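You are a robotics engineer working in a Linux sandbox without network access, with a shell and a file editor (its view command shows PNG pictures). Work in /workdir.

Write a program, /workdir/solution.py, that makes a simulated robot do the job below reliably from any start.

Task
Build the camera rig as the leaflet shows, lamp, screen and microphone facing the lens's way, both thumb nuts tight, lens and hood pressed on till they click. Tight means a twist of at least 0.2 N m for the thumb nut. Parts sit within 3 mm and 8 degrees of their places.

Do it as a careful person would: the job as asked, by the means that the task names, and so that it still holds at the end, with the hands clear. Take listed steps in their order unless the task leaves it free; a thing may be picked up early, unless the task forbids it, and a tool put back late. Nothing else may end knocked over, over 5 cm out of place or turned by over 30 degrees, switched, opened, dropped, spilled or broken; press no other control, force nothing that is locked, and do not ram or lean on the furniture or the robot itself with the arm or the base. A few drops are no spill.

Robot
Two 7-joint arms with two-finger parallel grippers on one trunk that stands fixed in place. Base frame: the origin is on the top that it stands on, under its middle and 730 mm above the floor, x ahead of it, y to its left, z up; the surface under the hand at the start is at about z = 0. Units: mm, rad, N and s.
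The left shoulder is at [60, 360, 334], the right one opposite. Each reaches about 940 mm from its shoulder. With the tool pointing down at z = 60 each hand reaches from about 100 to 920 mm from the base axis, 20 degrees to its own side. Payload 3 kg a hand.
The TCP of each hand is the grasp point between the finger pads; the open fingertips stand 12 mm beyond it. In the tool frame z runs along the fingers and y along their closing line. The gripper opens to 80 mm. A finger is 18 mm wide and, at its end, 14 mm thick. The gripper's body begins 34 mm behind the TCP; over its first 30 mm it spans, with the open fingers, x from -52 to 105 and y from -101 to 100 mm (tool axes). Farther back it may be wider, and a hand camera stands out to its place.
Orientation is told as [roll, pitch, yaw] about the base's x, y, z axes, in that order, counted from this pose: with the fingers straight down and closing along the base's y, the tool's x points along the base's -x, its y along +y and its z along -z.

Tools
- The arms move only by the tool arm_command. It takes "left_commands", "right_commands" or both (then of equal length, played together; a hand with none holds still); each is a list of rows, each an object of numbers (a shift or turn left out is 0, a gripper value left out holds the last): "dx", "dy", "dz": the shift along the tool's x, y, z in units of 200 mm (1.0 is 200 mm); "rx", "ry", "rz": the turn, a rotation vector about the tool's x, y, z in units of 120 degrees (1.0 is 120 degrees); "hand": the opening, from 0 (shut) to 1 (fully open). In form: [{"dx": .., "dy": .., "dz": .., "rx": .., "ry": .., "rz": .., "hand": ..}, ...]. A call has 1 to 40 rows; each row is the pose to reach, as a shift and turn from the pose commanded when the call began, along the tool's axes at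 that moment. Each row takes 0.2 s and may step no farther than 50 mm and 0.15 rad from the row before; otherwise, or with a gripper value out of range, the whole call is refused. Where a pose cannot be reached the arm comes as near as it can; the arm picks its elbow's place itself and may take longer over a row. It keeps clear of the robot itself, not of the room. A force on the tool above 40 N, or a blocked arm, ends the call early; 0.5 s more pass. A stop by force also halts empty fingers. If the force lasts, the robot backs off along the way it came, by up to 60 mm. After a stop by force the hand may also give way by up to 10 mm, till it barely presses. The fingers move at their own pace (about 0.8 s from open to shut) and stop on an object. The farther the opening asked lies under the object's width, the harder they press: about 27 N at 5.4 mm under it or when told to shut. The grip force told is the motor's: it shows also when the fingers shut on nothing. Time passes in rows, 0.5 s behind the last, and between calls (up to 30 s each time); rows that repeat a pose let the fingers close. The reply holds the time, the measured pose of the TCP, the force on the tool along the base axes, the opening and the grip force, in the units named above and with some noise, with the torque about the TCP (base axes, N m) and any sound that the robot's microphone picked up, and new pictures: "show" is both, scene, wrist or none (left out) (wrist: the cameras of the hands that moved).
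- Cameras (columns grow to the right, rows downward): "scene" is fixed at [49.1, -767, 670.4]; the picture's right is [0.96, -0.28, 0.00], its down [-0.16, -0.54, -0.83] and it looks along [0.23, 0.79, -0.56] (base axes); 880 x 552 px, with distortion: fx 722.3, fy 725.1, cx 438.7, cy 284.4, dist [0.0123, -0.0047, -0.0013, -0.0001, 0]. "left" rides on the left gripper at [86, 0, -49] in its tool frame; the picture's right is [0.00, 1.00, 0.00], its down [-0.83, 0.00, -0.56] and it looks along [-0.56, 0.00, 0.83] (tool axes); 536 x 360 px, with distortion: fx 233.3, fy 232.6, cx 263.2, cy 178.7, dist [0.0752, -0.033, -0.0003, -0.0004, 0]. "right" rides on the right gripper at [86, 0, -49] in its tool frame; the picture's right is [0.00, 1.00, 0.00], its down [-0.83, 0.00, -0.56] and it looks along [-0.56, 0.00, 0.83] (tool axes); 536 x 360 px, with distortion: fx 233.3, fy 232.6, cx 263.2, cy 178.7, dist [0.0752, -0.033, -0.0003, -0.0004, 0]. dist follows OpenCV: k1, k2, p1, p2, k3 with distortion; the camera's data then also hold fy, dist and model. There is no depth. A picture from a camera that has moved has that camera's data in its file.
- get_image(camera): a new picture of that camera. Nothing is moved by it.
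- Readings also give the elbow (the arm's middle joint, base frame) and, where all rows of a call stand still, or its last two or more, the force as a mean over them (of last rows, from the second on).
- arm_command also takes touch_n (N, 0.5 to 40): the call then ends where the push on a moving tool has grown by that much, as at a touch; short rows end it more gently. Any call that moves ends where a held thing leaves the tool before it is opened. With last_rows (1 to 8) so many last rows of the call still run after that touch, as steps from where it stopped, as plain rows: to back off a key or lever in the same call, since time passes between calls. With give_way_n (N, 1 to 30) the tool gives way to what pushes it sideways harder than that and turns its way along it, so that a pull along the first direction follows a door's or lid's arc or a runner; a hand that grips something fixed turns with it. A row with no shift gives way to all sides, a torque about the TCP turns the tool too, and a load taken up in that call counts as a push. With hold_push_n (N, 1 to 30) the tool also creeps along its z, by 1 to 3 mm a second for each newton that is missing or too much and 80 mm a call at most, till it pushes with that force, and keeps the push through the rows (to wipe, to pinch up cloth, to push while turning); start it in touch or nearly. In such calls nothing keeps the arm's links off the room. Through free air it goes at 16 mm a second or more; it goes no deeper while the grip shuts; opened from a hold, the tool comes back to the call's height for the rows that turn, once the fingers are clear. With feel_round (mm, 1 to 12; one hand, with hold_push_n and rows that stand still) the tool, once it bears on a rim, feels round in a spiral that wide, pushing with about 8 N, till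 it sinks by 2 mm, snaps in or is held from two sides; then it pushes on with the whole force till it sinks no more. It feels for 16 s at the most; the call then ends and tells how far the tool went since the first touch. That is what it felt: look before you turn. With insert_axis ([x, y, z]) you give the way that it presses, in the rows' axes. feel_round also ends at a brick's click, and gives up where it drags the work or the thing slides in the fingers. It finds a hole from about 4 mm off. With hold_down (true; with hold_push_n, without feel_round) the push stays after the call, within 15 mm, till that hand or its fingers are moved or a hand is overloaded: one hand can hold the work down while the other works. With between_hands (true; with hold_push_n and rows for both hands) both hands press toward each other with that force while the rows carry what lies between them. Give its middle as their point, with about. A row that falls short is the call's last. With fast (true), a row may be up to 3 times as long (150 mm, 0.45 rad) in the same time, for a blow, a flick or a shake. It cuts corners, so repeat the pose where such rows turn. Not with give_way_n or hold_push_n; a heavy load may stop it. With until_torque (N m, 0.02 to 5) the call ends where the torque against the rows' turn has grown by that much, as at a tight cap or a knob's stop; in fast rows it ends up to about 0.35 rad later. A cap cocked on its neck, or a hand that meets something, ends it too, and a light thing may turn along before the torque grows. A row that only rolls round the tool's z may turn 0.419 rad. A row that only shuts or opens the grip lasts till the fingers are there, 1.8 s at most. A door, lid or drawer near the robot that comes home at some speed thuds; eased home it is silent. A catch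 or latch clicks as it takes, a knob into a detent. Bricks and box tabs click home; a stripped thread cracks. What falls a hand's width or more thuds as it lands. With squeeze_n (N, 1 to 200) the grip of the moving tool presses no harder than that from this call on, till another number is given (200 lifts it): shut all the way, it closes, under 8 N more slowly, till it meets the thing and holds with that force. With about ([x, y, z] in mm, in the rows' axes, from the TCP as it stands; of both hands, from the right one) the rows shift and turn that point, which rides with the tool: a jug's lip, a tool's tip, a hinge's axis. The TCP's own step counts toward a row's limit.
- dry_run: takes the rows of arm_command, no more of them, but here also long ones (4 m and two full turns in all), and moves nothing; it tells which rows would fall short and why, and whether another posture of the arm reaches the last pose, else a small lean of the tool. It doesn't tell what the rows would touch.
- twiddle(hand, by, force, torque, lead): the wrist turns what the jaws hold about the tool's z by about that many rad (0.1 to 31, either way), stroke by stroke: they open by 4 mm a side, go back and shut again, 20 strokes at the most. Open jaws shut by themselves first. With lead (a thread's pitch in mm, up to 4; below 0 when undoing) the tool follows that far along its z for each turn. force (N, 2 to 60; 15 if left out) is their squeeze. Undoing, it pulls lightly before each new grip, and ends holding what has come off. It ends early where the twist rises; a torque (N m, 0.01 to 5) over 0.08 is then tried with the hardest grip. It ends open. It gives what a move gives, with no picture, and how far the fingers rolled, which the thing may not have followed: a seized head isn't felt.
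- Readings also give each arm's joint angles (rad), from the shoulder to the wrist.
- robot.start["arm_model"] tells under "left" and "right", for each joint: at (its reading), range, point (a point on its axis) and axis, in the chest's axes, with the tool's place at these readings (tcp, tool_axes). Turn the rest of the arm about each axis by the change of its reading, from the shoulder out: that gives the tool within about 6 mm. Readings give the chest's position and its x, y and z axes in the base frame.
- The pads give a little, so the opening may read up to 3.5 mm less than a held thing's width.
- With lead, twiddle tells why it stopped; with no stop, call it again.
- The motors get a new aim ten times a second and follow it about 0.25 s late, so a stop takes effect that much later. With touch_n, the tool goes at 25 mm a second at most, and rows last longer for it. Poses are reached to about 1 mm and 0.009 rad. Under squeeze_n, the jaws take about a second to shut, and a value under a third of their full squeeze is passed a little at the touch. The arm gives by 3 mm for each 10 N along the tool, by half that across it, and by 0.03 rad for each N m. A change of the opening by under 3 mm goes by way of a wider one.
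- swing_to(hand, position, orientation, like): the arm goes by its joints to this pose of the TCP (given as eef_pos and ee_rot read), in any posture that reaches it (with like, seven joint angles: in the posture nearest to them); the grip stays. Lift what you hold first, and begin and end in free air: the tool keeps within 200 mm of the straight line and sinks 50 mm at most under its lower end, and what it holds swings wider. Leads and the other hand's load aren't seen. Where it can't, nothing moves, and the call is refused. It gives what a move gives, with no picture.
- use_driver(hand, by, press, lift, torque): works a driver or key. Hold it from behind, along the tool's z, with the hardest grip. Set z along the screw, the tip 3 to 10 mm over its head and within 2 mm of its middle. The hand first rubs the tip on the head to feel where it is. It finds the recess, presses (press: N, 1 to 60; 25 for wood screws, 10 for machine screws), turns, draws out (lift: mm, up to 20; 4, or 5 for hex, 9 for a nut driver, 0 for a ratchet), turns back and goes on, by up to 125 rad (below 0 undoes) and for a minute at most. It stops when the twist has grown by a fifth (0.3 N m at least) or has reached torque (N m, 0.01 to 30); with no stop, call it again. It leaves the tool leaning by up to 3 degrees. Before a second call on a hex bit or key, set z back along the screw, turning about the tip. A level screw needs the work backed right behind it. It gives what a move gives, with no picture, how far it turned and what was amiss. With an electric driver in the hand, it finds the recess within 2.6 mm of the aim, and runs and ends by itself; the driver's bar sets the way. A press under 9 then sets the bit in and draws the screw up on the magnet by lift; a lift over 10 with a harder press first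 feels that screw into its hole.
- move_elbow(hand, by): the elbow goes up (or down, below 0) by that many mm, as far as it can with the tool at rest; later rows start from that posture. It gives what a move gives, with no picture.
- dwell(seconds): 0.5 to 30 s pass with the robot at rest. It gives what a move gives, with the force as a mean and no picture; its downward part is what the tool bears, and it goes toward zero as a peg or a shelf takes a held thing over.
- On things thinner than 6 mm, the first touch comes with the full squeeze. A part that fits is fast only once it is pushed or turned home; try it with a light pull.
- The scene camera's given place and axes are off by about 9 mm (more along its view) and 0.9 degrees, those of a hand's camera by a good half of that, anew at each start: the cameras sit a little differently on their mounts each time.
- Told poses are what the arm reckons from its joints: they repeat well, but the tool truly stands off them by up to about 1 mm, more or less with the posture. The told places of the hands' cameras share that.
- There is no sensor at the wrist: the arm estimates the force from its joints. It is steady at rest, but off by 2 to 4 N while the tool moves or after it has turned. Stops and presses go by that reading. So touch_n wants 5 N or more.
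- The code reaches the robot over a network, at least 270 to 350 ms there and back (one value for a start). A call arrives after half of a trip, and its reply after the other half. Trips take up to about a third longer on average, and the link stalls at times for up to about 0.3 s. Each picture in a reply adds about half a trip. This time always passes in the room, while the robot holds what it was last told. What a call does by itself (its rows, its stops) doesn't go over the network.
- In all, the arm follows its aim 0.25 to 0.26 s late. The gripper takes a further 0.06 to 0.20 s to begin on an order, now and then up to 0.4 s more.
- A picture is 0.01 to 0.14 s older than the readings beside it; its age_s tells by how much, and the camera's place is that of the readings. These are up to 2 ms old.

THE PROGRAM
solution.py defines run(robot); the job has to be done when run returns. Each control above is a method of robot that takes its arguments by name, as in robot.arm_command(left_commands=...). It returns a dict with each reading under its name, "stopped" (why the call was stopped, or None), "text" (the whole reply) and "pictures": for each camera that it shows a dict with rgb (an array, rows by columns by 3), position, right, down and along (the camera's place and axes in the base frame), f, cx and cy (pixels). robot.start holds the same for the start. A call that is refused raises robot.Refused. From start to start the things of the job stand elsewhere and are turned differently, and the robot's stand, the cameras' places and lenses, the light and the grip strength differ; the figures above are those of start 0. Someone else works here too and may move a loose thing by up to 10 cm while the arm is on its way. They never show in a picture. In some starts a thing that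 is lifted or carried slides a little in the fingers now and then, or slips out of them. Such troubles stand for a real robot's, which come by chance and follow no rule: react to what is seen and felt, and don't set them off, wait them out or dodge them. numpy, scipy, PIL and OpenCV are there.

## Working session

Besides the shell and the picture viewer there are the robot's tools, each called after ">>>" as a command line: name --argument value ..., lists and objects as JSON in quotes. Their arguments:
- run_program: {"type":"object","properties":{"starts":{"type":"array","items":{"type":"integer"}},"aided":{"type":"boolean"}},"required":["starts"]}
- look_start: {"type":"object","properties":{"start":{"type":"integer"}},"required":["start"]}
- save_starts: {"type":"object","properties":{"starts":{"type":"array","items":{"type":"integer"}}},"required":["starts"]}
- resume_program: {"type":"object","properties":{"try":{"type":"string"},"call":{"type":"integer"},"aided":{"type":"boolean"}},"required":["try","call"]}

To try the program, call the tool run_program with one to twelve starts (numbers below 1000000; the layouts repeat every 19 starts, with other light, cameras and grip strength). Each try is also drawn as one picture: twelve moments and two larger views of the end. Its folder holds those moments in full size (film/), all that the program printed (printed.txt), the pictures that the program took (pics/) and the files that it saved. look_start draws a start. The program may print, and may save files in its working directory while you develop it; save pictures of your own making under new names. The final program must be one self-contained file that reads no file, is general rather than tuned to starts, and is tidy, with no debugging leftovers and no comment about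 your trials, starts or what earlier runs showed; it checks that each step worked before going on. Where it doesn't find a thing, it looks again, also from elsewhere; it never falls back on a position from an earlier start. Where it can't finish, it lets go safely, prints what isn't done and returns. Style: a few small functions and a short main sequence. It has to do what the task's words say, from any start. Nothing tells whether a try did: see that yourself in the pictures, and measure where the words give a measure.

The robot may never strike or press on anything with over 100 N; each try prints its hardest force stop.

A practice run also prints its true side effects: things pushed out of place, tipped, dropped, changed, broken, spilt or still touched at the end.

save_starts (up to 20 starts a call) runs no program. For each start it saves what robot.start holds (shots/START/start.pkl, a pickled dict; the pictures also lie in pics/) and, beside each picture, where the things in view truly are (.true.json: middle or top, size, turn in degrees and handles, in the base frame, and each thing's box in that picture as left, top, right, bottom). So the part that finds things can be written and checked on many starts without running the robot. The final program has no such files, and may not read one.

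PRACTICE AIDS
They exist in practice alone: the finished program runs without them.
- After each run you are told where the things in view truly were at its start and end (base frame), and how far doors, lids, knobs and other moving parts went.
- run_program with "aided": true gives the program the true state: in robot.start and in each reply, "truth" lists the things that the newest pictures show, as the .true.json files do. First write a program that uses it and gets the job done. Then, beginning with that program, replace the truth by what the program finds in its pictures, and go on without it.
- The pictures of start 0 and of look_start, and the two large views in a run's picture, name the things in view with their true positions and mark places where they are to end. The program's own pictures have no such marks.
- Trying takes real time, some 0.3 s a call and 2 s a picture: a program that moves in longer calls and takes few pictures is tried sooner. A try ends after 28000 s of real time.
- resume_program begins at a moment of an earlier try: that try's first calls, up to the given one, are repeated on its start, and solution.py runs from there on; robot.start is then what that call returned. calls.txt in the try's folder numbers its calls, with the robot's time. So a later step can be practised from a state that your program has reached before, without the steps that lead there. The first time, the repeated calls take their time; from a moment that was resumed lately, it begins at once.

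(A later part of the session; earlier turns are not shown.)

View /workdir/v/sc0.png

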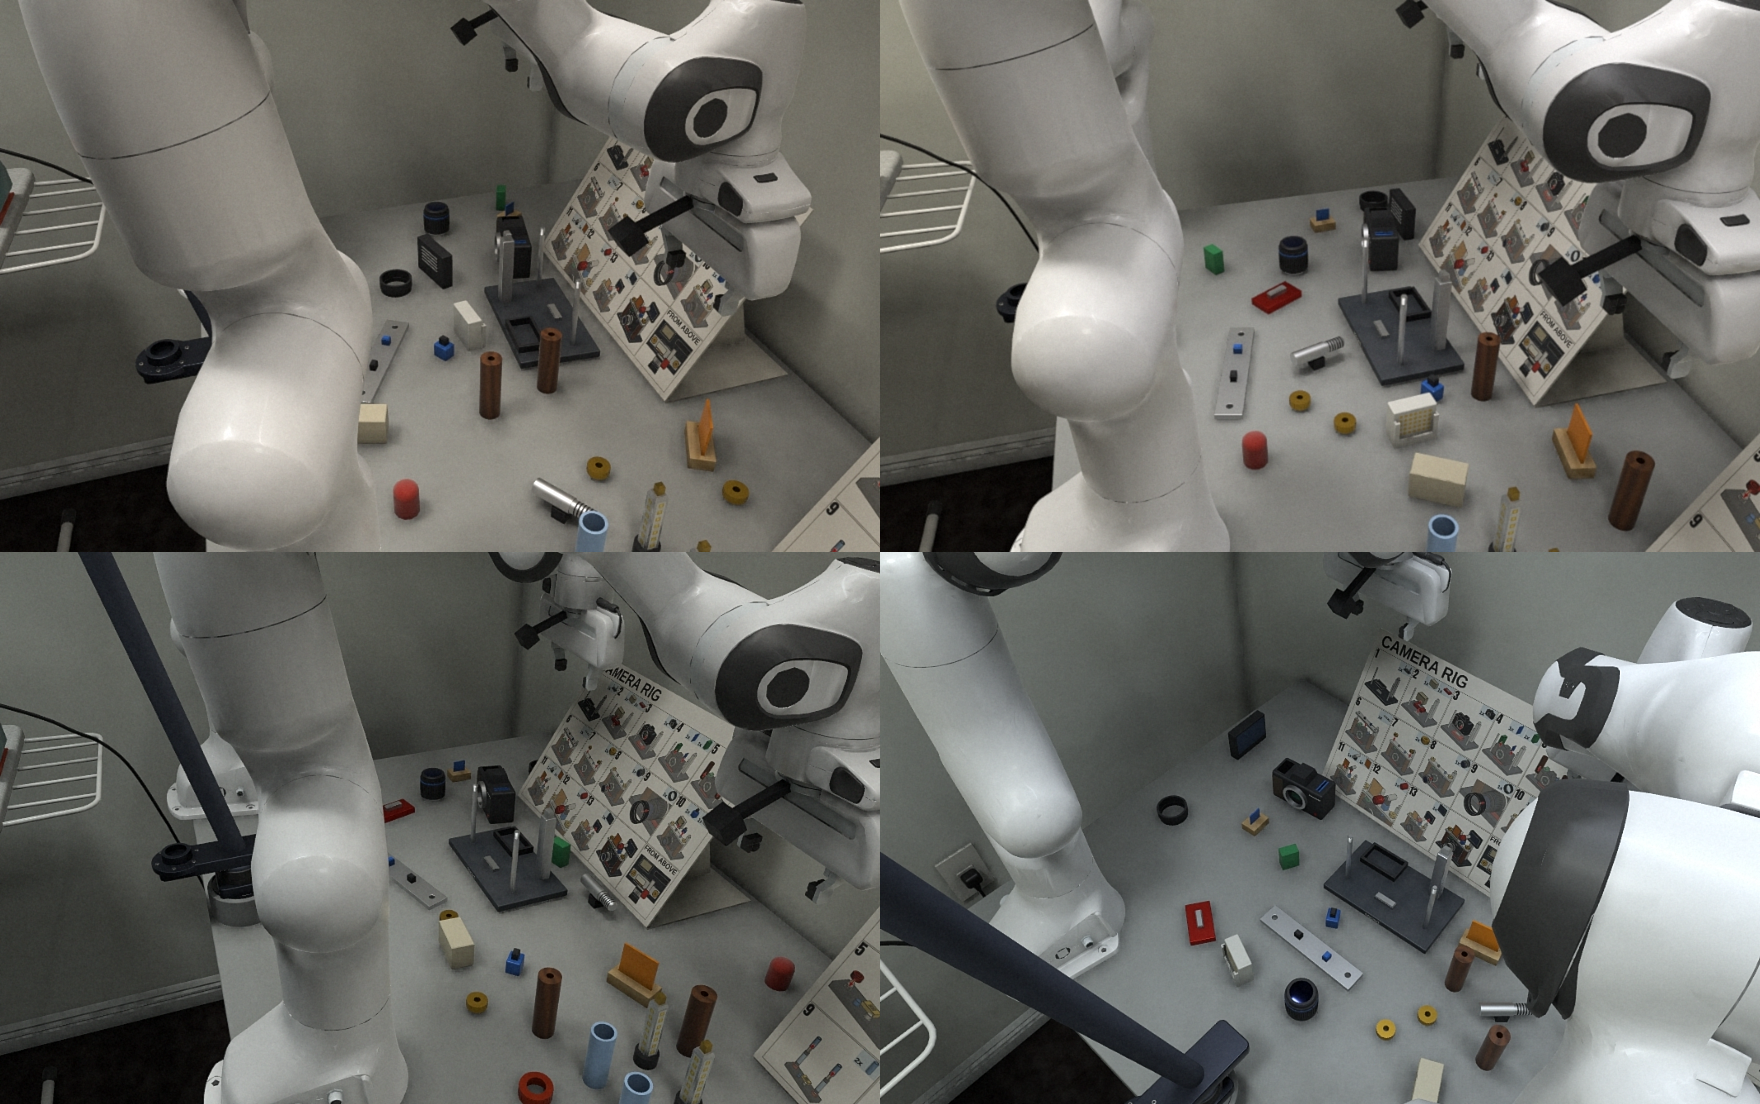

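View /workdir/v/sc4.png

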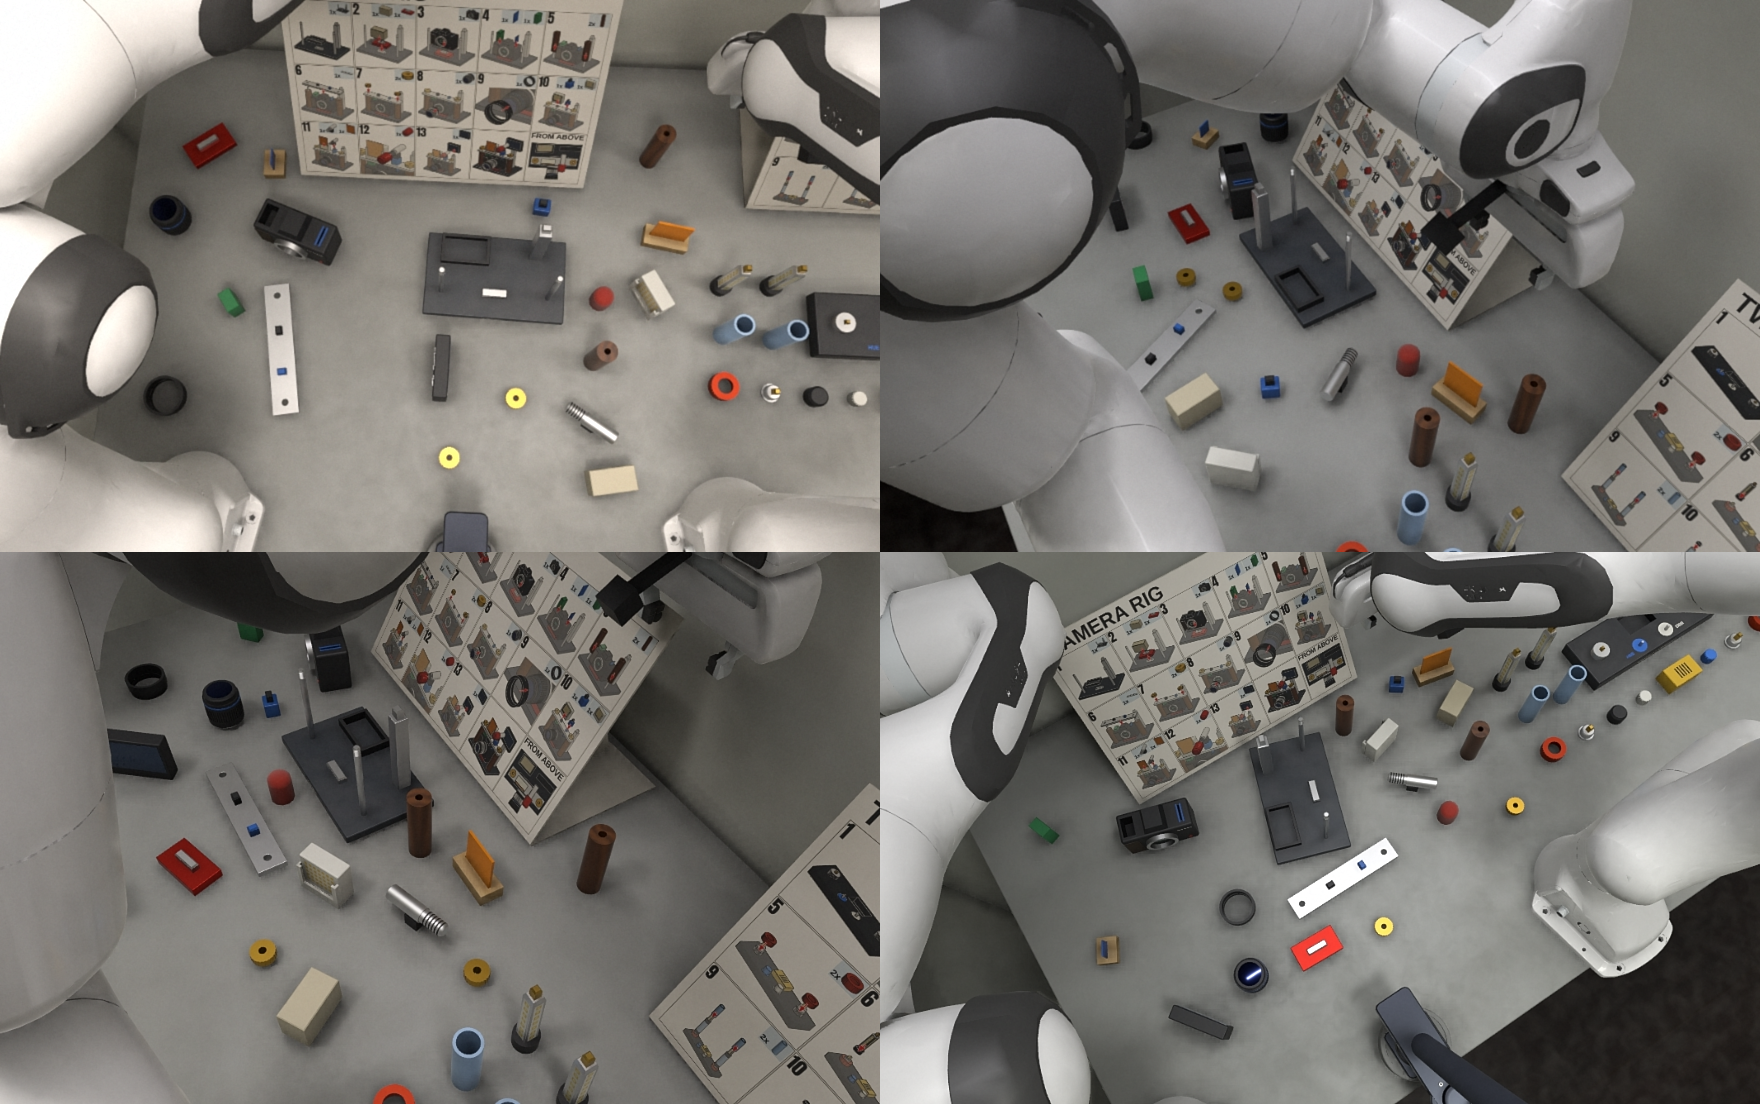

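View /workdir/v/sc12.png

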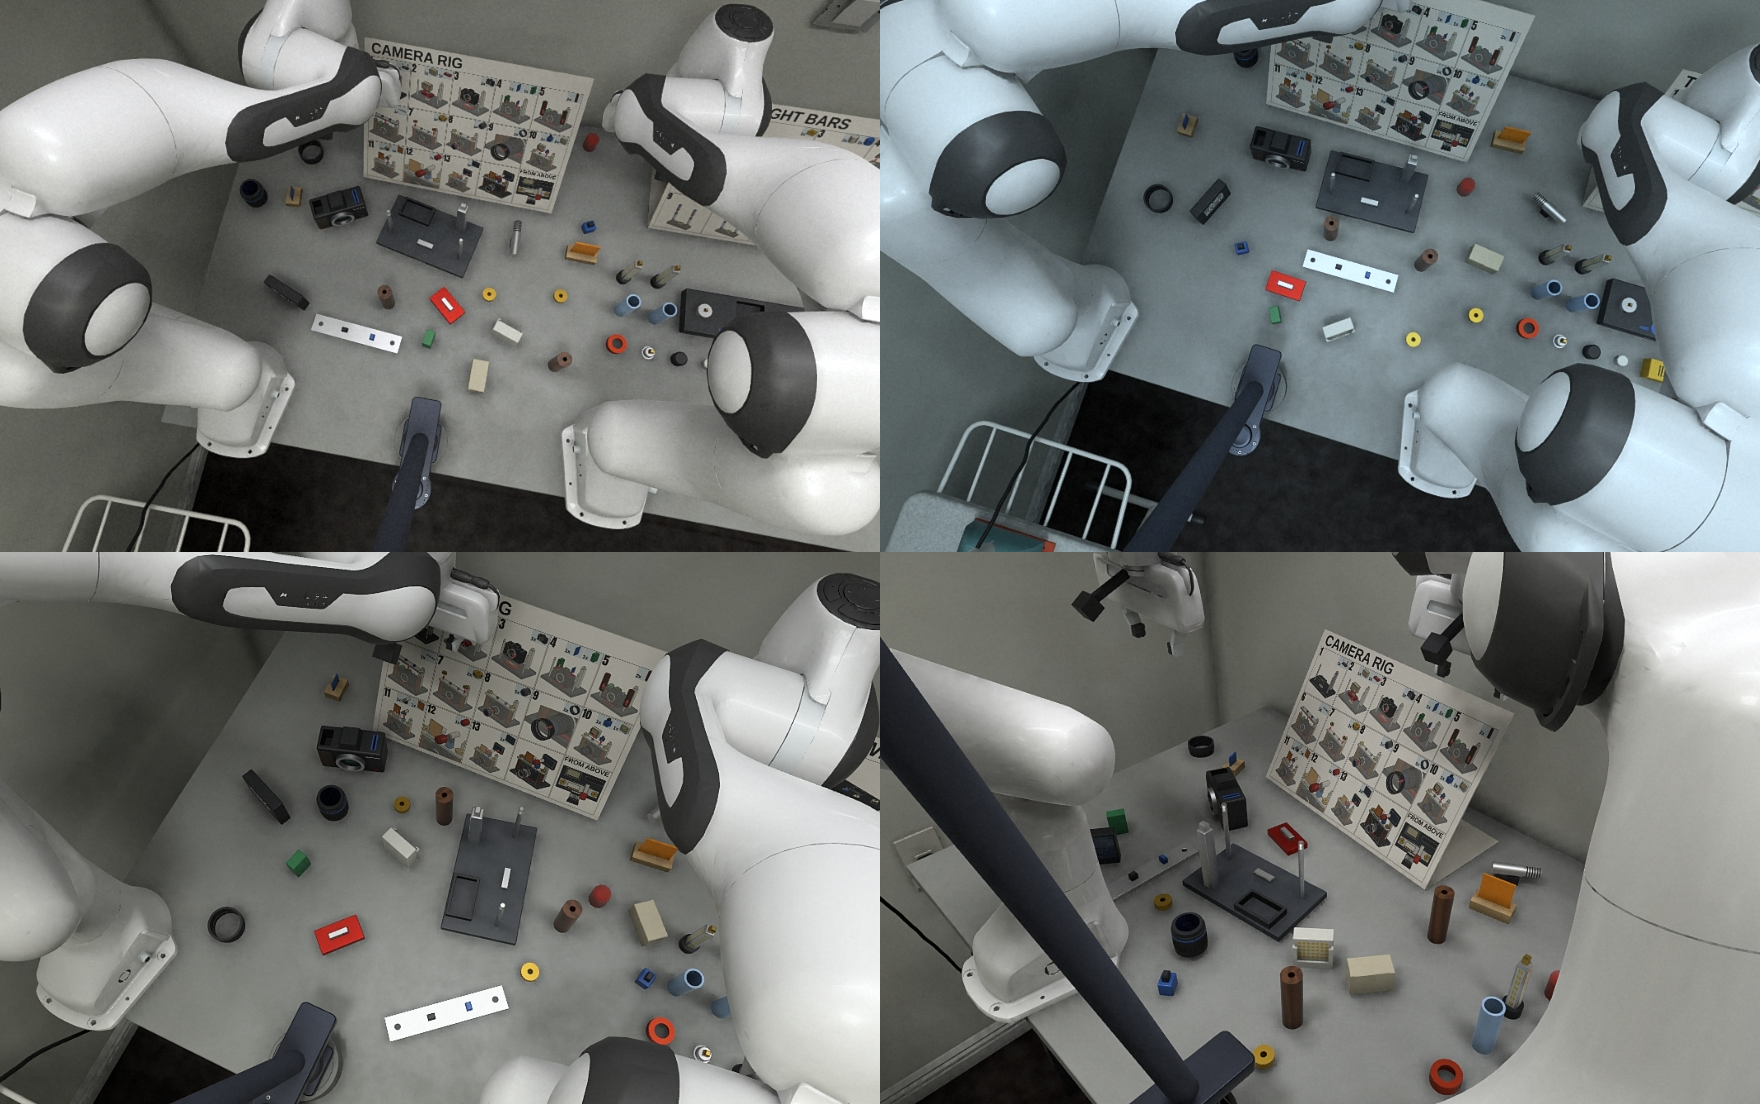

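```bash
mkdir -p /workdir/dev && cd /workdir && cat > dev/base0.py <<'EOF'
import numpy as np, pickle, os, sys, time
from scipy.spatial.transform import Rotation as Rot
R0=np.diag([-1.,1.,-1.])
def rpy(r,p,y): return Rot.from_euler('xyz',[r,p,y]).as_matrix()@R0
class Bot:
    def __init__(s,robot):
        s.r=robot; s.last=robot.start; s.n=0
        s.cmd={h:s.pose(h) for h in('left','right')}
    def pose(s,h): return np.array(s.last[h+'_eef_pos'],float), rpy(*s.last[h+'_ee_rot'])
    def move(s,h,p,R,hand=None,step=45,**kw):
        p=np.array(p,float)
        p0,Rc=s.cmd[h]
        d=Rc.T@(p-p0); w=Rot.from_matrix(Rc.T@R).as_rotvec()
        n=int(max(1,np.ceil(np.linalg.norm(d)/step),np.ceil(np.linalg.norm(w)/.14)))
        rows=[]
        for i in range(1,n+1):
            a=d*i/n/200;b=w*i/n/np.radians(120)
            row=dict(dx=a[0],dy=a[1],dz=a[2],rx=b[0],ry=b[1],rz=b[2])
            if hand is not None: row['hand']=hand
            rows.append({k:float(v) for k,v in row.items()})
        rows.append(rows[-1])
        s.last=s.r.arm_command(**{h+'_commands':rows},**kw)
        s.cmd[h]=(p,R)
        q,Q=s.pose(h)
        e=np.linalg.norm(q-p)
        if s.last['stopped'] or e>3:
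            print('stopped',s.last['stopped'],e); s.cmd[h]=(q,Q)
        return s.last
    def snap(s,h,name):
        r=s.r.get_image(camera=h)
        pickle.dump(r,open(name+'.pkl','wb'))
        return r['pictures'][h]
EOF
cat dev/base0.py > solution.py; cat >> solution.py <<'EOF'
def run(robot):
    print(os.getcwd(), os.listdir('.'), os.path.exists('/workdir/dev'), sys.version, os.cpu_count())
    print([m for m in dir(robot) if not m.startswith('_')])
    b=Bot(robot)
    b.move('right',[350,-400,300],rpy(0,0,0))
    R=rpy(0,-0.4,0)
    def cam(c): return np.array(c)-R@np.array([86,0,-49.])
    r=b.move('left',cam([400,80,300]),R)
    print(r['text'])
    print(r.keys())
    b.snap('left','a0')
    r=robot.get_image(camera='scene'); print(r['text'],r.keys())
EOF
```

```text
(no output)
```

>>> run_program --starts '[0]'

```text
start 0: the program ran to its end; ended at 5 s after 4 calls; force stops 0; side effects: none; picture: runs/003_start0/film.png
truly, at the start (base frame, mm): rig baseplate middle [448.0, 56.0, 69.0], turned 86.0 degrees; video camera middle [472.0, 238.0, 39.0], turned -103.0 degrees; camera battery middle [527.0, 439.0, 21.0], turned -23.0 degrees; memory card middle [523.0, 380.0, 21.0], turned -58.0 degrees; side grip middle [311.0, -106.0, 45.0], turned -49.0 degrees; side grip middle [402.0, -82.0, 45.0], turned 153.0 degrees; bridge bar middle [193.0, 39.0, 10.0], turned 59.0 degrees; video lamp middle [334.0, 52.0, 26.0], turned 96.0 degrees; amber filter middle [535.0, -247.0, 34.0], turned -119.0 degrees; shock mount middle [287.0, 26.0, 17.0], turned -148.0 degrees; microphone middle [334.0, -289.0, 18.0], turned 35.0 degrees; windscreen middle [168.0, -227.0, 20.0], turned -26.0 degrees; monitor middle [333.0, 233.0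, 31.0], turned -75.0 degrees; power bank middle [144.0, -99.0, 20.0], turned 162.0 degrees; thumb nut middle [532.0, -321.0, 7.0], turned -154.0 degrees; thumb nut middle [399.0, -242.0, 7.0], turned -179.0 degrees
truly, at the end (base frame, mm): rig baseplate middle [448.0, 56.0, 69.0], turned 86.0 degrees; video camera middle [472.0, 238.0, 39.0], turned -103.0 degrees; camera battery middle [527.0, 439.0, 21.0], turned -23.0 degrees; memory card middle [523.0, 380.0, 21.0], turned -58.0 degrees; side grip middle [311.0, -106.0, 45.0], turned -49.0 degrees; side grip middle [402.0, -82.0, 45.0], turned 153.0 degrees; bridge bar middle [193.0, 39.0, 10.0], turned 59.0 degrees; video lamp middle [334.0, 52.0, 26.0], turned 96.0 degrees; amber filter middle [535.0, -247.0, 34.0], turned -119.0 degrees; shock mount middle [287.0, 26.0, 17.0], turned -148.0 degrees; microphone middle [334.0, -289.0, 18.0], turned 35.0 degrees; windscreen middle [168.0, -227.0, 20.0], turned -26.0 degrees; monitor middle [333.0, 233.0, 31.0], turned -75.0 degrees; power bank middle [144.0, -99.0, 20.0], turned 162.0 degrees; thumb nut middle [532.0, -321.0, 7.0], turned -154.0 degrees; thumb nut middle [399.0, -242.0, 7.0], turned -179.0 degrees
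/workdir/runs/003_start0 ['.link', 'solution.py', 'printed.txt', 'pics'] True 3.13.15 (main, Aug  5 2026, 12:25:43) [GCC 15.3.0] 2
['Refused', 'start']
clock: 4.0
left_eef_pos: [498.0, 80.0, 288.1]
left_ee_rot: [0.0, -0.398, 0.003]
left_force: [0.5, -1.3, 1.1]
left_wrist_torque: [0.2, -0.06, 0.07]
left_opening: 80.0
left_gripper_force: 0.0
left_joint angles: [0.093, -0.169, 0.503, 2.471, -0.297, 0.506, 0.843]
left_elbow: [75.1, 319.0, 657.9]
right_eef_pos: [350.0, -399.8, 300.2]
right_ee_rot: [0.0, 0.0, 0.0]
right_force: [2.5, 1.9, 1.0]
right_wrist_torque: [-0.17, 0.28, -0.01]
right_opening: 80.0
right_gripper_force: 0.1
right_joint angles: [-0.34, -0.834, 0.204, 2.864, 0.168, 1.107, -0.279]
right_elbow: [-104.0, -283.9, 606.0]
left joints allow a turn about the tool's z of: [4.538, -2.094]
chest position: [0.1, -0.1, 333.9]
chest axes: [[1.0, -0.0001, 0.0], [0.0001, 1.0, 0.0], [0.0, 0.0, 1.0]]
dict_keys(['stopped', 'text', 'clock', 'left_eef_pos', 'left_ee_rot', 'left_force', 'left_wrist_torque', 'left_opening', 'left_gripper_force', 'left_joint angles', 'left_elbow', 'right_eef_pos', 'right_ee_rot', 'right_force', 'right_wrist_torque', 'right_opening', 'right_gripper_force', 'right_joint angles', 'right_elbow', "left joints allow a turn about the tool's z of", 'chest position', 'chest axes', 'pictures'])
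taken dict_keys(['stopped', 'text', 'taken', 'pictures'])
```

```bash
cd /workdir/runs/003_start0; ls -R . | head -40; cat calls.txt
```

```text
.:
a0.pkl
calls.txt
film
film.png
pics
printed.txt
solution.py

./film:
00_0s.png
01_0s.png
02_0s.png
03_5s.png
04_5s.png
05_5s.png
06_5s.png
07_5s.png
08_5s.png
09_5s.png
10_5s.png
11_5s.png

./pics:
000_left.json
000_left.png
000_right.json
000_right.png
000_scene.json
000_scene.png
003_left.json
003_left.png
004_scene.json
004_scene.png
1 2.1 s arm_command
2 4.0 s arm_command
3 4.3 s get_image
4 4.8 s get_image
```

View /workdir/runs/003_start0/film.png

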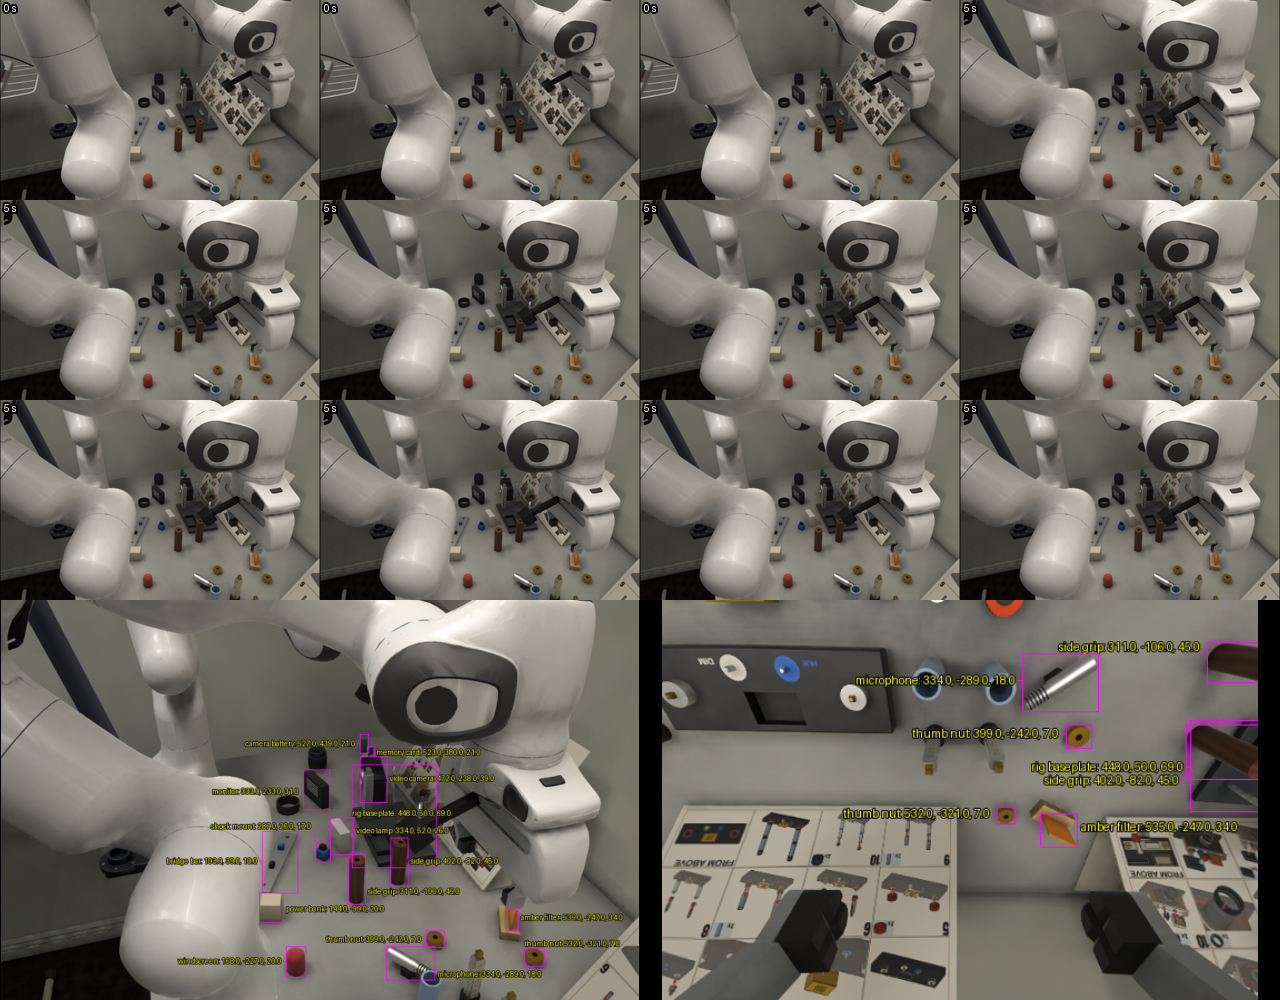

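```bash
cd /workdir; python3 -c "
from PIL import Image
im=Image.open('runs/003_start0/pics/003_left.png').rotate(180).resize((1340,900),Image.LANCZOS); im.save('v/a.png')"; cat runs/003_start0/pics/003_left.json
```

```text
{"position": [399.4, 79.5, 299.3], "right": [-0.0011, 1.0, 0.0012], "down": [0.5444, -0.0003, 0.8388], "along": [0.8388, 0.0016, -0.5444], "f": 233.3, "cx": 263.2, "cy": 178.7, "fy": 232.6, "dist": [0.0752, -0.033, -0.0003, -0.0004, 0], "model": "radial", "age_s": 0.042}
```

View /workdir/v/a.png

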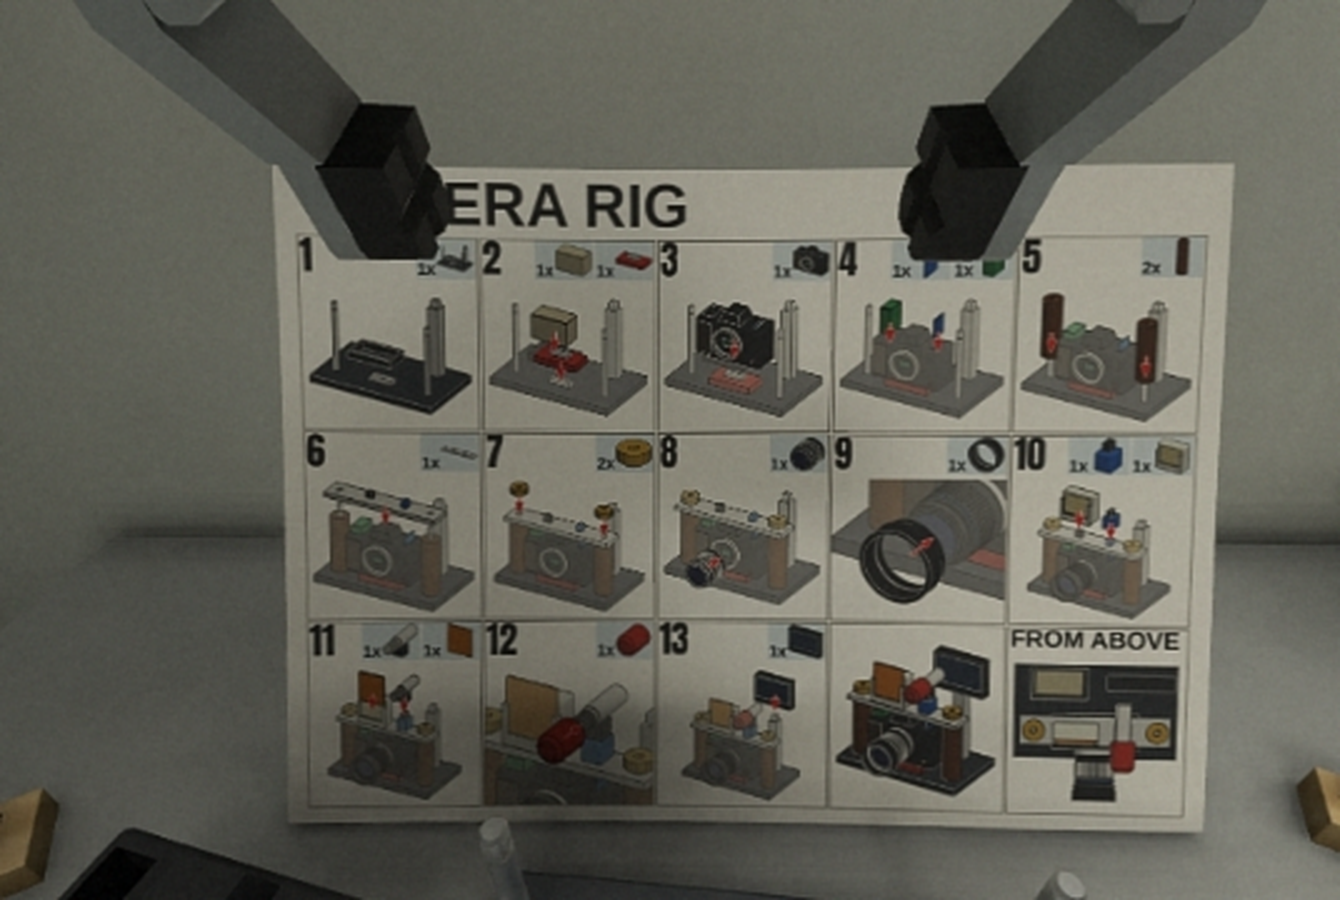

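```bash
cd /workdir; python3 -c "
import pickle,json,numpy as np,cv2
from PIL import Image
ims=[]
for s in range(19):
    d=pickle.load(open(f'shots/{s}/start.pkl','rb'))['pictures']
    o=[]
    for h in('left','right'):
        p=d[h];g=p['rgb'].astype(np.float32).mean(2)
        n=np.median(np.abs(g-cv2.GaussianBlur(g,(0,0),1.5)))*1.48
        o.append(f\"{h} f{p['f']} c{p['cx']},{p['cy']} {p['rgb'].shape[:2]} k{p['dist'][:2]} med{np.median(p['rgb'].reshape(-1,3),0)} n{n:.1f}\")
    print(s,*o)
    ims.append(d['right']['rgb'])
Image.fromarray(np.vstack([np.hstack([ims[i] for i in r]) for r in ([3,4,7],[9,13,17])])).save('v/a.png')
"
```

```text
0 left f233.3 c263.2,178.7 (360, 536) k[ 0.0752 -0.033 ] med[77. 77. 69.] n1.8 right f233.3 c263.2,178.7 (360, 536) k[ 0.0752 -0.033 ] med[108. 103.  92.] n2.2
1 left f233.3 c263.2,178.7 (360, 536) k[ 0.0752 -0.033 ] med[81. 79. 74.] n1.9 right f233.3 c263.2,178.7 (360, 536) k[ 0.0752 -0.033 ] med[113. 111. 107.] n1.7
2 left f233.3 c263.2,178.7 (360, 536) k[ 0.0752 -0.033 ] med[85. 83. 77.] n2.1 right f233.3 c263.2,178.7 (360, 536) k[ 0.0752 -0.033 ] med[119. 114. 107.] n2.5
3 left f233.3 c263.2,178.7 (360, 536) k[ 0.0752 -0.033 ] med[72. 74. 70.] n0.9 right f233.3 c263.2,178.7 (360, 536) k[ 0.0752 -0.033 ] med[89. 88. 82.] n2.8
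4 left f233.3 c263.2,178.7 (360, 536) k[ 0.0752 -0.033 ] med[77. 76. 69.] n2.4 right f233.3 c263.2,178.7 (360, 536) k[ 0.0752 -0.033 ] med[117. 115. 107.] n1.0
5 left f233.3 c263.2,178.7 (360, 536) k[ 0.0752 -0.033 ] med[83. 80. 74.] n2.7 right f233.3 c263.2,178.7 (360, 536) k[ 0.0752 -0.033 ] med[98. 93. 87.] n2.6
6 left f233.3 c263.2,178.7 (360, 536) k[ 0.0752 -0.033 ] med[77. 78. 74.] n2.0 right f233.3 c263.2,178.7 (360, 536) k[ 0.0752 -0.033 ] med[74. 75. 70.] n0.9
7 left f233.3 c263.2,178.7 (360, 536) k[ 0.0752 -0.033 ] med[76. 69. 61.] n0.8 right f233.3 c263.2,178.7 (360, 536) k[ 0.0752 -0.033 ] med[92. 92. 87.] n2.3
8 left f233.3 c263.2,178.7 (360, 536) k[ 0.0752 -0.033 ] med[81. 82. 76.] n2.6 right f233.3 c263.2,178.7 (360, 536) k[ 0.0752 -0.033 ] med[112. 106. 100.] n2.9
9 left f233.3 c263.2,178.7 (360, 536) k[ 0.0752 -0.033 ] med[82. 80. 71.] n2.7 right f233.3 c263.2,178.7 (360, 536) k[ 0.0752 -0.033 ] med[121. 119. 107.] n1.1
10 left f233.3 c263.2,178.7 (360, 536) k[ 0.0752 -0.033 ] med[90. 88. 81.] n1.5 right f233.3 c263.2,178.7 (360, 536) k[ 0.0752 -0.033 ] med[132. 131. 125.] n1.3
11 left f233.3 c263.2,178.7 (360, 536) k[ 0.0752 -0.033 ] med[87. 84. 77.] n2.6 right f233.3 c263.2,178.7 (360, 536) k[ 0.0752 -0.033 ] med[116. 114. 107.] n2.3
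12 left f233.3 c263.2,178.7 (360, 536) k[ 0.0752 -0.033 ] med[80. 81. 74.] n1.4 right f233.3 c263.2,178.7 (360, 536) k[ 0.0752 -0.033 ] med[117. 115. 108.] n1.5
13 left f233.3 c263.2,178.7 (360, 536) k[ 0.0752 -0.033 ] med[80. 78. 72.] n3.0 right f233.3 c263.2,178.7 (360, 536) k[ 0.0752 -0.033 ] med[121. 114. 104.] n1.0
14 left f233.3 c263.2,178.7 (360, 536) k[ 0.0752 -0.033 ] med[77. 77. 74.] n1.7 right f233.3 c263.2,178.7 (360, 536) k[ 0.0752 -0.033 ] med[123. 117. 106.] n1.6
15 left f233.3 c263.2,178.7 (360, 536) k[ 0.0752 -0.033 ] med[92. 95. 91.] n1.2 right f233.3 c263.2,178.7 (360, 536) k[ 0.0752 -0.033 ] med[ 99. 102.  97.] n2.1
16 left f233.3 c263.2,178.7 (360, 536) k[ 0.0752 -0.033 ] med[82. 79. 72.] n0.8 right f233.3 c263.2,178.7 (360, 536) k[ 0.0752 -0.033 ] med[97. 97. 91.] n0.9
17 left f233.3 c263.2,178.7 (360, 536) k[ 0.0752 -0.033 ] med[86. 82. 74.] n2.1 right f233.3 c263.2,178.7 (360, 536) k[ 0.0752 -0.033 ] med[96. 93. 85.] n3.0
18 left f233.3 c263.2,178.7 (360, 536) k[ 0.0752 -0.033 ] med[82. 81. 75.] n2.2 right f233.3 c263.2,178.7 (360, 536) k[ 0.0752 -0.033 ] med[98. 96. 87.] n1.5
```

View /workdir/v/a.png

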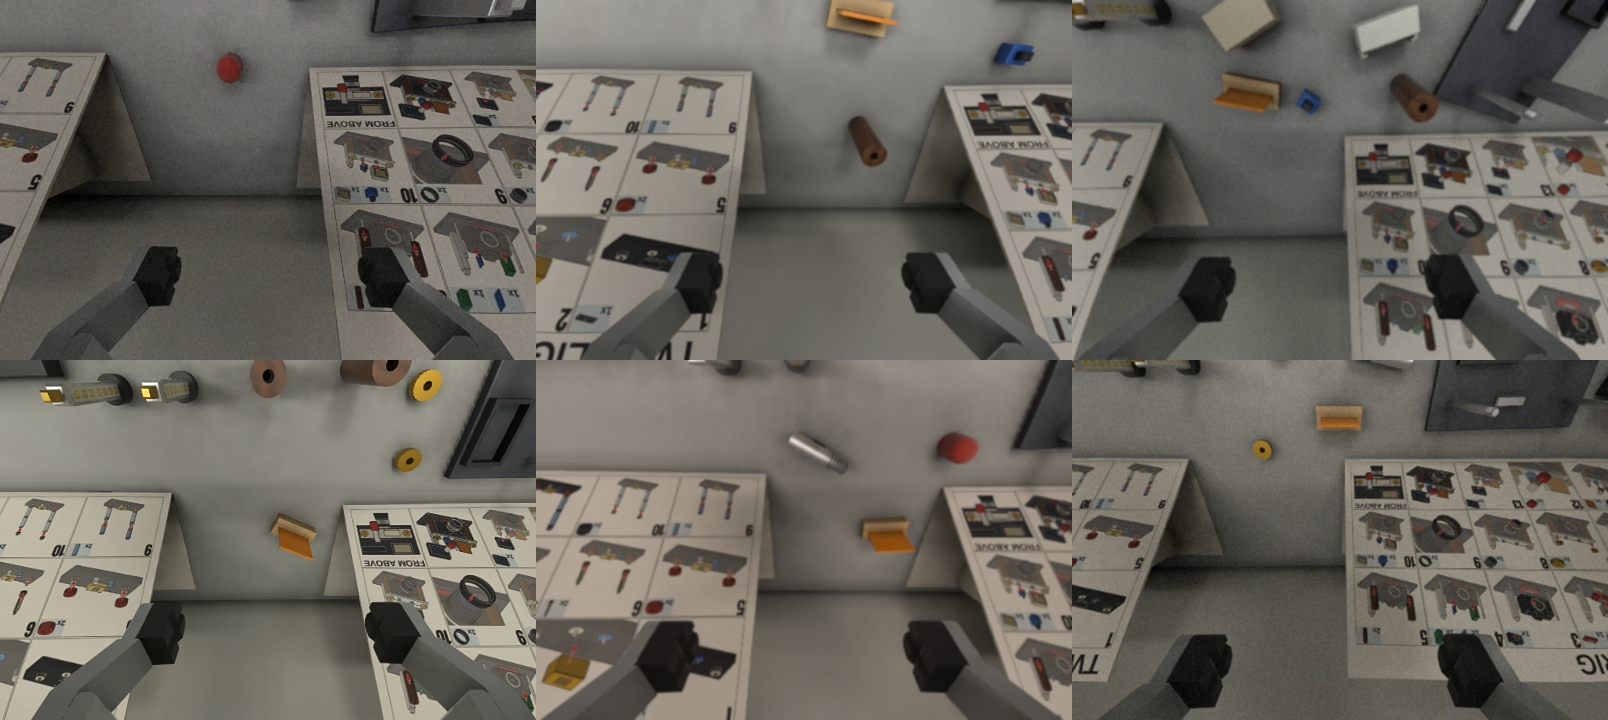

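```bash
cd /workdir && cat > dev/kin0.py <<'EOF'
import numpy as np
from scipy.spatial.transform import Rotation as Rot
class Kin:
    def __init__(s,start,h):
        m=start['arm_model'][h]
        C=np.array(start['chest axes']).T; c=np.array(start['chest position'])
        s.at=np.array(m['at']); s.lim=np.array(m['range'])
        s.pt=np.array(m['point'])@C.T+c
        ax=np.array(m['axis'])@C.T; s.ax=ax/np.linalg.norm(ax,axis=1)[:,None]
        s.tcp=C@m['tcp']+c
        s.R=Rot.from_matrix(C@np.array(m['tool_axes']).T).as_matrix()
        s.K=np.array([np.cross(np.eye(3),a) for a in s.ax])
    def fk(s,q):
        q=np.atleast_2d(q); n=len(q)
        R=np.broadcast_to(np.eye(3),(n,3,3)); t=np.zeros((n,3)); P=[];A=[]
        for i in range(7):
            P.append(R@s.pt[i]+t); A.append(R@s.ax[i])
            d=(q[:,i]-s.at[i])[:,None,None]
            R=R@(np.eye(3)+np.sin(d)*s.K[i]+(1-np.cos(d))*(s.K[i]@s.K[i]))
            t=P[-1]-R@s.pt[i]
        return R@s.tcp+t,R@s.R,np.stack(P,1),np.stack(A,1)
    def ik(s,p,R,q,it=60):
        q=np.array(np.atleast_2d(q),float)
        for k in range(it):
            t,Q,P,A=s.fk(q)
            e=np.hstack([(p-t)/300,Rot.from_matrix(R@Q.transpose(0,2,1)).as_rotvec()])
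            J=np.concatenate([np.cross(A,t[:,None]-P)/300,A],2).transpose(0,2,1)
            dq=(J.transpose(0,2,1)@np.linalg.solve(J@J.transpose(0,2,1)+1e-3*np.eye(6),e[...,None]))[...,0]
            dq/=np.maximum(1,np.abs(dq).max(1)/.3)[:,None]
            q=np.clip(q+dq,s.lim[:,0]+.05,s.lim[:,1]-.05)
        return q,np.linalg.norm(e,axis=1)*300
EOF
cat > solution.py <<'EOF'
import sys; sys.path.insert(0,'/workdir/dev')
from base0 import *
from kin0 import Kin
def run(robot):
    b=Bot(robot)
    K={h:Kin(robot.start,h) for h in('left','right')}
    def rep(h,tag):
        q=b.last[h+'_joint angles']; t,Q,_,_=K[h].fk(q); p,R=b.pose(h)
        print(tag,round(time.time()-t0,1),b.last['clock'],q,'fkerr',(t[0]-p).round(1),'cmderr',(p-b.cmd[h][0]).round(1),Rot.from_matrix(R@b.cmd[h][1].T).as_rotvec().round(4),b.last[h+'_force'])
    def swing(h,p,R,like=None):
        kw={} if like is None else dict(like=[float(x) for x in like])
        b.last=robot.swing_to(hand=h,position=[float(x) for x in p],orientation=[float(x) for x in Rot.from_matrix(R@R0.T).as_euler('xyz')],**kw)
        b.cmd[h]=(np.array(p,float),R)
    t0=time.time()
    print('truth' in robot.start and robot.start['truth'])
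    b.move('left',[350,170,330],rpy(0,0,0)); rep('left','l')
    b.move('right',[350,-300,330],rpy(0,0,0)); rep('right','r')
    # the left hand seen by the right camera
    R=rpy(0,-0.8,np.pi/2)
    b.move('right',[350,-60,370],R); rep('right','r2')
    for k,y in enumerate([0,np.pi/4,np.pi/2,-np.pi/4,-np.pi/2,-2.0]):
        b.move('left',[350,170,330],rpy(0,0,y)); rep('left','l%d'%k)
        b.snap('right','hand%d'%k); print(round(time.time()-t0,1))
        pickle.dump(b.last,open('hand%d_state.pkl'%k,'wb'))
    b.move('left',[350,400,330],rpy(0,0,0)); rep('left','l')
    print(robot.dry_run(right_commands=[dict(dz=4.0)])['text'])
    swing('right',[350,-250,300],rpy(0,0,0)); rep('right','sw'); print(b.last['text'])
    q,e=K['right'].ik(np.array([350,-250,300.]),rpy(0,0,0),[0.9,0,-0.5,2.4,0,1,0]); print(q,e)
    swing('right',[350,-250,300],rpy(0,0,0),q[0]); rep('right','sw like')
    for k in range(3):
        b.move('right',[350,-250+(k%2)*100,300],rpy(0,0,0)); rep('right','m')
    for k in range(3):
        b.move('right',[350,-250,300],rpy(0,0,0)); rep('right','still')
    for k,o in enumerate([1,.75,.5,.25,0]):
        b.move('right',[350,-250,300],rpy(0,0,0),hand=o); b.last=robot.dwell(seconds=1); print(b.last['right_opening'],b.last['right_gripper_force'])
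        b.snap('right','fing%d'%k)
EOF
```

```text
(no output)
```

>>> run_program --starts '[9]' --aided true

```text
start 9: the program ran to its end; ended at 63 s after 40 calls; force stops 0; side effects: none; picture: runs/004_start9/film.png
truly, at the start (base frame, mm): rig baseplate middle [399.0, -77.0, 69.0], turned -180.0 degrees; release plate middle [340.0, 294.0, 11.0], turned 120.0 degrees; video camera middle [461.0, 130.0, 39.0], turned -98.0 degrees; camera battery middle [673.0, 190.0, 21.0], turned -89.0 degrees; memory card middle [465.0, 252.0, 21.0], turned -62.0 degrees; side grip middle [387.0, -370.0, 45.0], turned -106.0 degrees; side grip middle [381.0, -279.0, 45.0], turned 115.0 degrees; bridge bar middle [259.0, -60.0, 10.0], turned 89.0 degrees; amber filter middle [579.0, -329.0, 34.0], turned -116.0 degrees; shock mount middle [364.0, 151.0, 17.0], turned -104.0 degrees; microphone middle [201.0, -232.0, 18.0], turned 130.0 degrees; windscreen middle [334.0, -212.0, 20.0], turned 77.0 degrees; monitor middle [154.0, 22.0, 31.0], turned -13.0 degrees; power bank middle [251.0, -395.0, 20.0], turned 12.0 degrees; thumb nut middle [398.0, -203.0, 7.0], turned 36.0 degrees; thumb nut middle [475.0, -193.0, 7.0], turned 108.0 degrees
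truly, at the end (base frame, mm): rig baseplate middle [399.0, -77.0, 69.0], turned -180.0 degrees; release plate middle [340.0, 294.0, 11.0], turned 120.0 degrees; video camera middle [461.0, 130.0, 39.0], turned -98.0 degrees; camera battery middle [673.0, 190.0, 21.0], turned -89.0 degrees; memory card middle [465.0, 252.0, 21.0], turned -62.0 degrees; side grip middle [387.0, -370.0, 45.0], turned -106.0 degrees; side grip middle [381.0, -279.0, 45.0], turned 115.0 degrees; bridge bar middle [259.0, -60.0, 10.0], turned 89.0 degrees; amber filter middle [579.0, -329.0, 34.0], turned -116.0 degrees; shock mount middle [364.0, 151.0, 17.0], turned -104.0 degrees; microphone middle [201.0, -232.0, 18.0], turned 130.0 degrees; windscreen middle [334.0, -212.0, 20.0], turned 77.0 degrees; monitor middle [154.0, 22.0, 31.0], turned -13.0 degrees; power bank middle [251.0, -395.0, 20.0], turned 12.0 degrees; thumb nut middle [398.0, -203.0, 7.0], turned 36.0 degrees; thumb nut middle [475.0, -193.0, 7.0], turned 108.0 degrees
, 2.674, -0.145, 1.11, -1.293] fkerr [-0.3  0.1 -0.3] cmderr [ 0.1 -0.1  0.7] [-0.0027 -0.001   0.001 ] [-1.6, -4.1, -3.8]
21.3
l 24.7 29.1 [0.038, -0.859, -0.162, 2.803, -0.129, 1.194, -0.019] fkerr [-0.4 -0.1 -0.1] cmderr [-0.4  0.3  0.1] [-0.003 -0.002  0.002] [1.1, -1.2, -0.5]
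right hand would fall short: row 1 (row 1: joint 2 at its end (1 is at the shoulder); short by 129.0 mm and 0.0 rad; no clear posture reaches the last pose from here)
sw 27.4 32.6 [-0.15, -0.834, 0.497, 2.808, 0.401, 1.136, 0.021] fkerr [ 0.2 -0.1  0.4] cmderr [-0.2 -0.1 -0.3] [0.    0.    0.002] [-0.1, 0.4, 0.4]
clock: 32.6
left_eef_pos: [349.6, 400.1, 330.1]
left_ee_rot: [-0.003, -0.002, 0.0]
left_force: [-1.2, -0.7, -0.1]
left_wrist_torque: [0.07, 0.0, -0.07]
left_opening: 80.0
left_gripper_force: 0.0
left_joint angles: [0.038, -0.859, -0.162, 2.803, -0.129, 1.194, -0.019]
left_elbow: [-125.2, 381.1, 602.0]
right_eef_pos: [349.8, -250.1, 299.7]
right_ee_rot: [0.0, 0.0, 0.002]
right_force: [-0.1, 0.4, 0.4]
right_wrist_torque: [-0.03, 0.08, 0.04]
right_opening: 80.0
right_gripper_force: 0.1
right_joint angles: [-0.15, -0.834, 0.497, 2.808, 0.401, 1.136, 0.021]
right_elbow: [-116.8, -293.0, 600.0]
chest position: [-0.0, 0.0, 334.1]
chest axes: [[1.0, 0.0, 0.0], [0.0, 1.0, 0.0], [0.0, 0.0, 1.0]]
[[ 0.73425903 -0.78973973 -0.36593699  2.81613948 -0.2895509   1.09859256
   0.60599532]] [2.62385728e-13]
sw like 29.6 35.0 [0.695, -0.778, -0.328, 2.817, -0.257, 1.089, 0.581] fkerr [0.3 0.3 0.2] cmderr [ 0.1  0.1 -0.3] [ 0.001  0.002 -0.005] [-0.9, -0.3, 0.0]
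m 30.7 36.3 [0.693, -0.78, -0.328, 2.817, -0.255, 1.089, 0.581] fkerr [0.5 0.  0.7] cmderr [ 0.   0.1 -0.2] [ 0.001  0.002 -0.005] [-1.2, -0.1, 0.1]
m 32.1 38.0 [0.845, -0.569, -0.215, 2.698, -0.134, 1.007, 0.735] fkerr [ 0.3 -0.1  0.2] cmderr [0.1 0.2 0.2] [-0.     0.002  0.002] [-2.0, -0.6, -2.1]
m 33.9 39.6 [0.696, -0.784, -0.33, 2.819, -0.257, 1.091, 0.578] fkerr [0.3 0.  0.6] cmderr [-0.7  0.1 -0.2] [0.004 0.002 0.004] [-0.8, 0.9, 0.0]
still 34.6 40.9 [0.698, -0.782, -0.33, 2.819, -0.258, 1.093, 0.578] fkerr [-0.4  0.1 -0.1] cmderr [-0.6  0.2 -0.2] [0.002 0.002 0.002] [-0.4, 0.7, 0.3]
still 35.3 42.1 [0.698, -0.782, -0.33, 2.819, -0.258, 1.093, 0.578] fkerr [-0.4  0.1 -0.2] cmderr [-0.6  0.2 -0.1] [0.002 0.002 0.002] [0.0, 1.0, 0.2]
still 36.0 43.4 [0.696, -0.782, -0.33, 2.819, -0.258, 1.093, 0.578] fkerr [-0.1 -0.5 -0.2] cmderr [-0.6  0.2 -0.1] [0.002 0.002 0.002] [-0.2, 0.1, 0.4]
80.0 0.1
60.0 0.0
40.0 0.0
20.0 0.1
0.0 22.8
```

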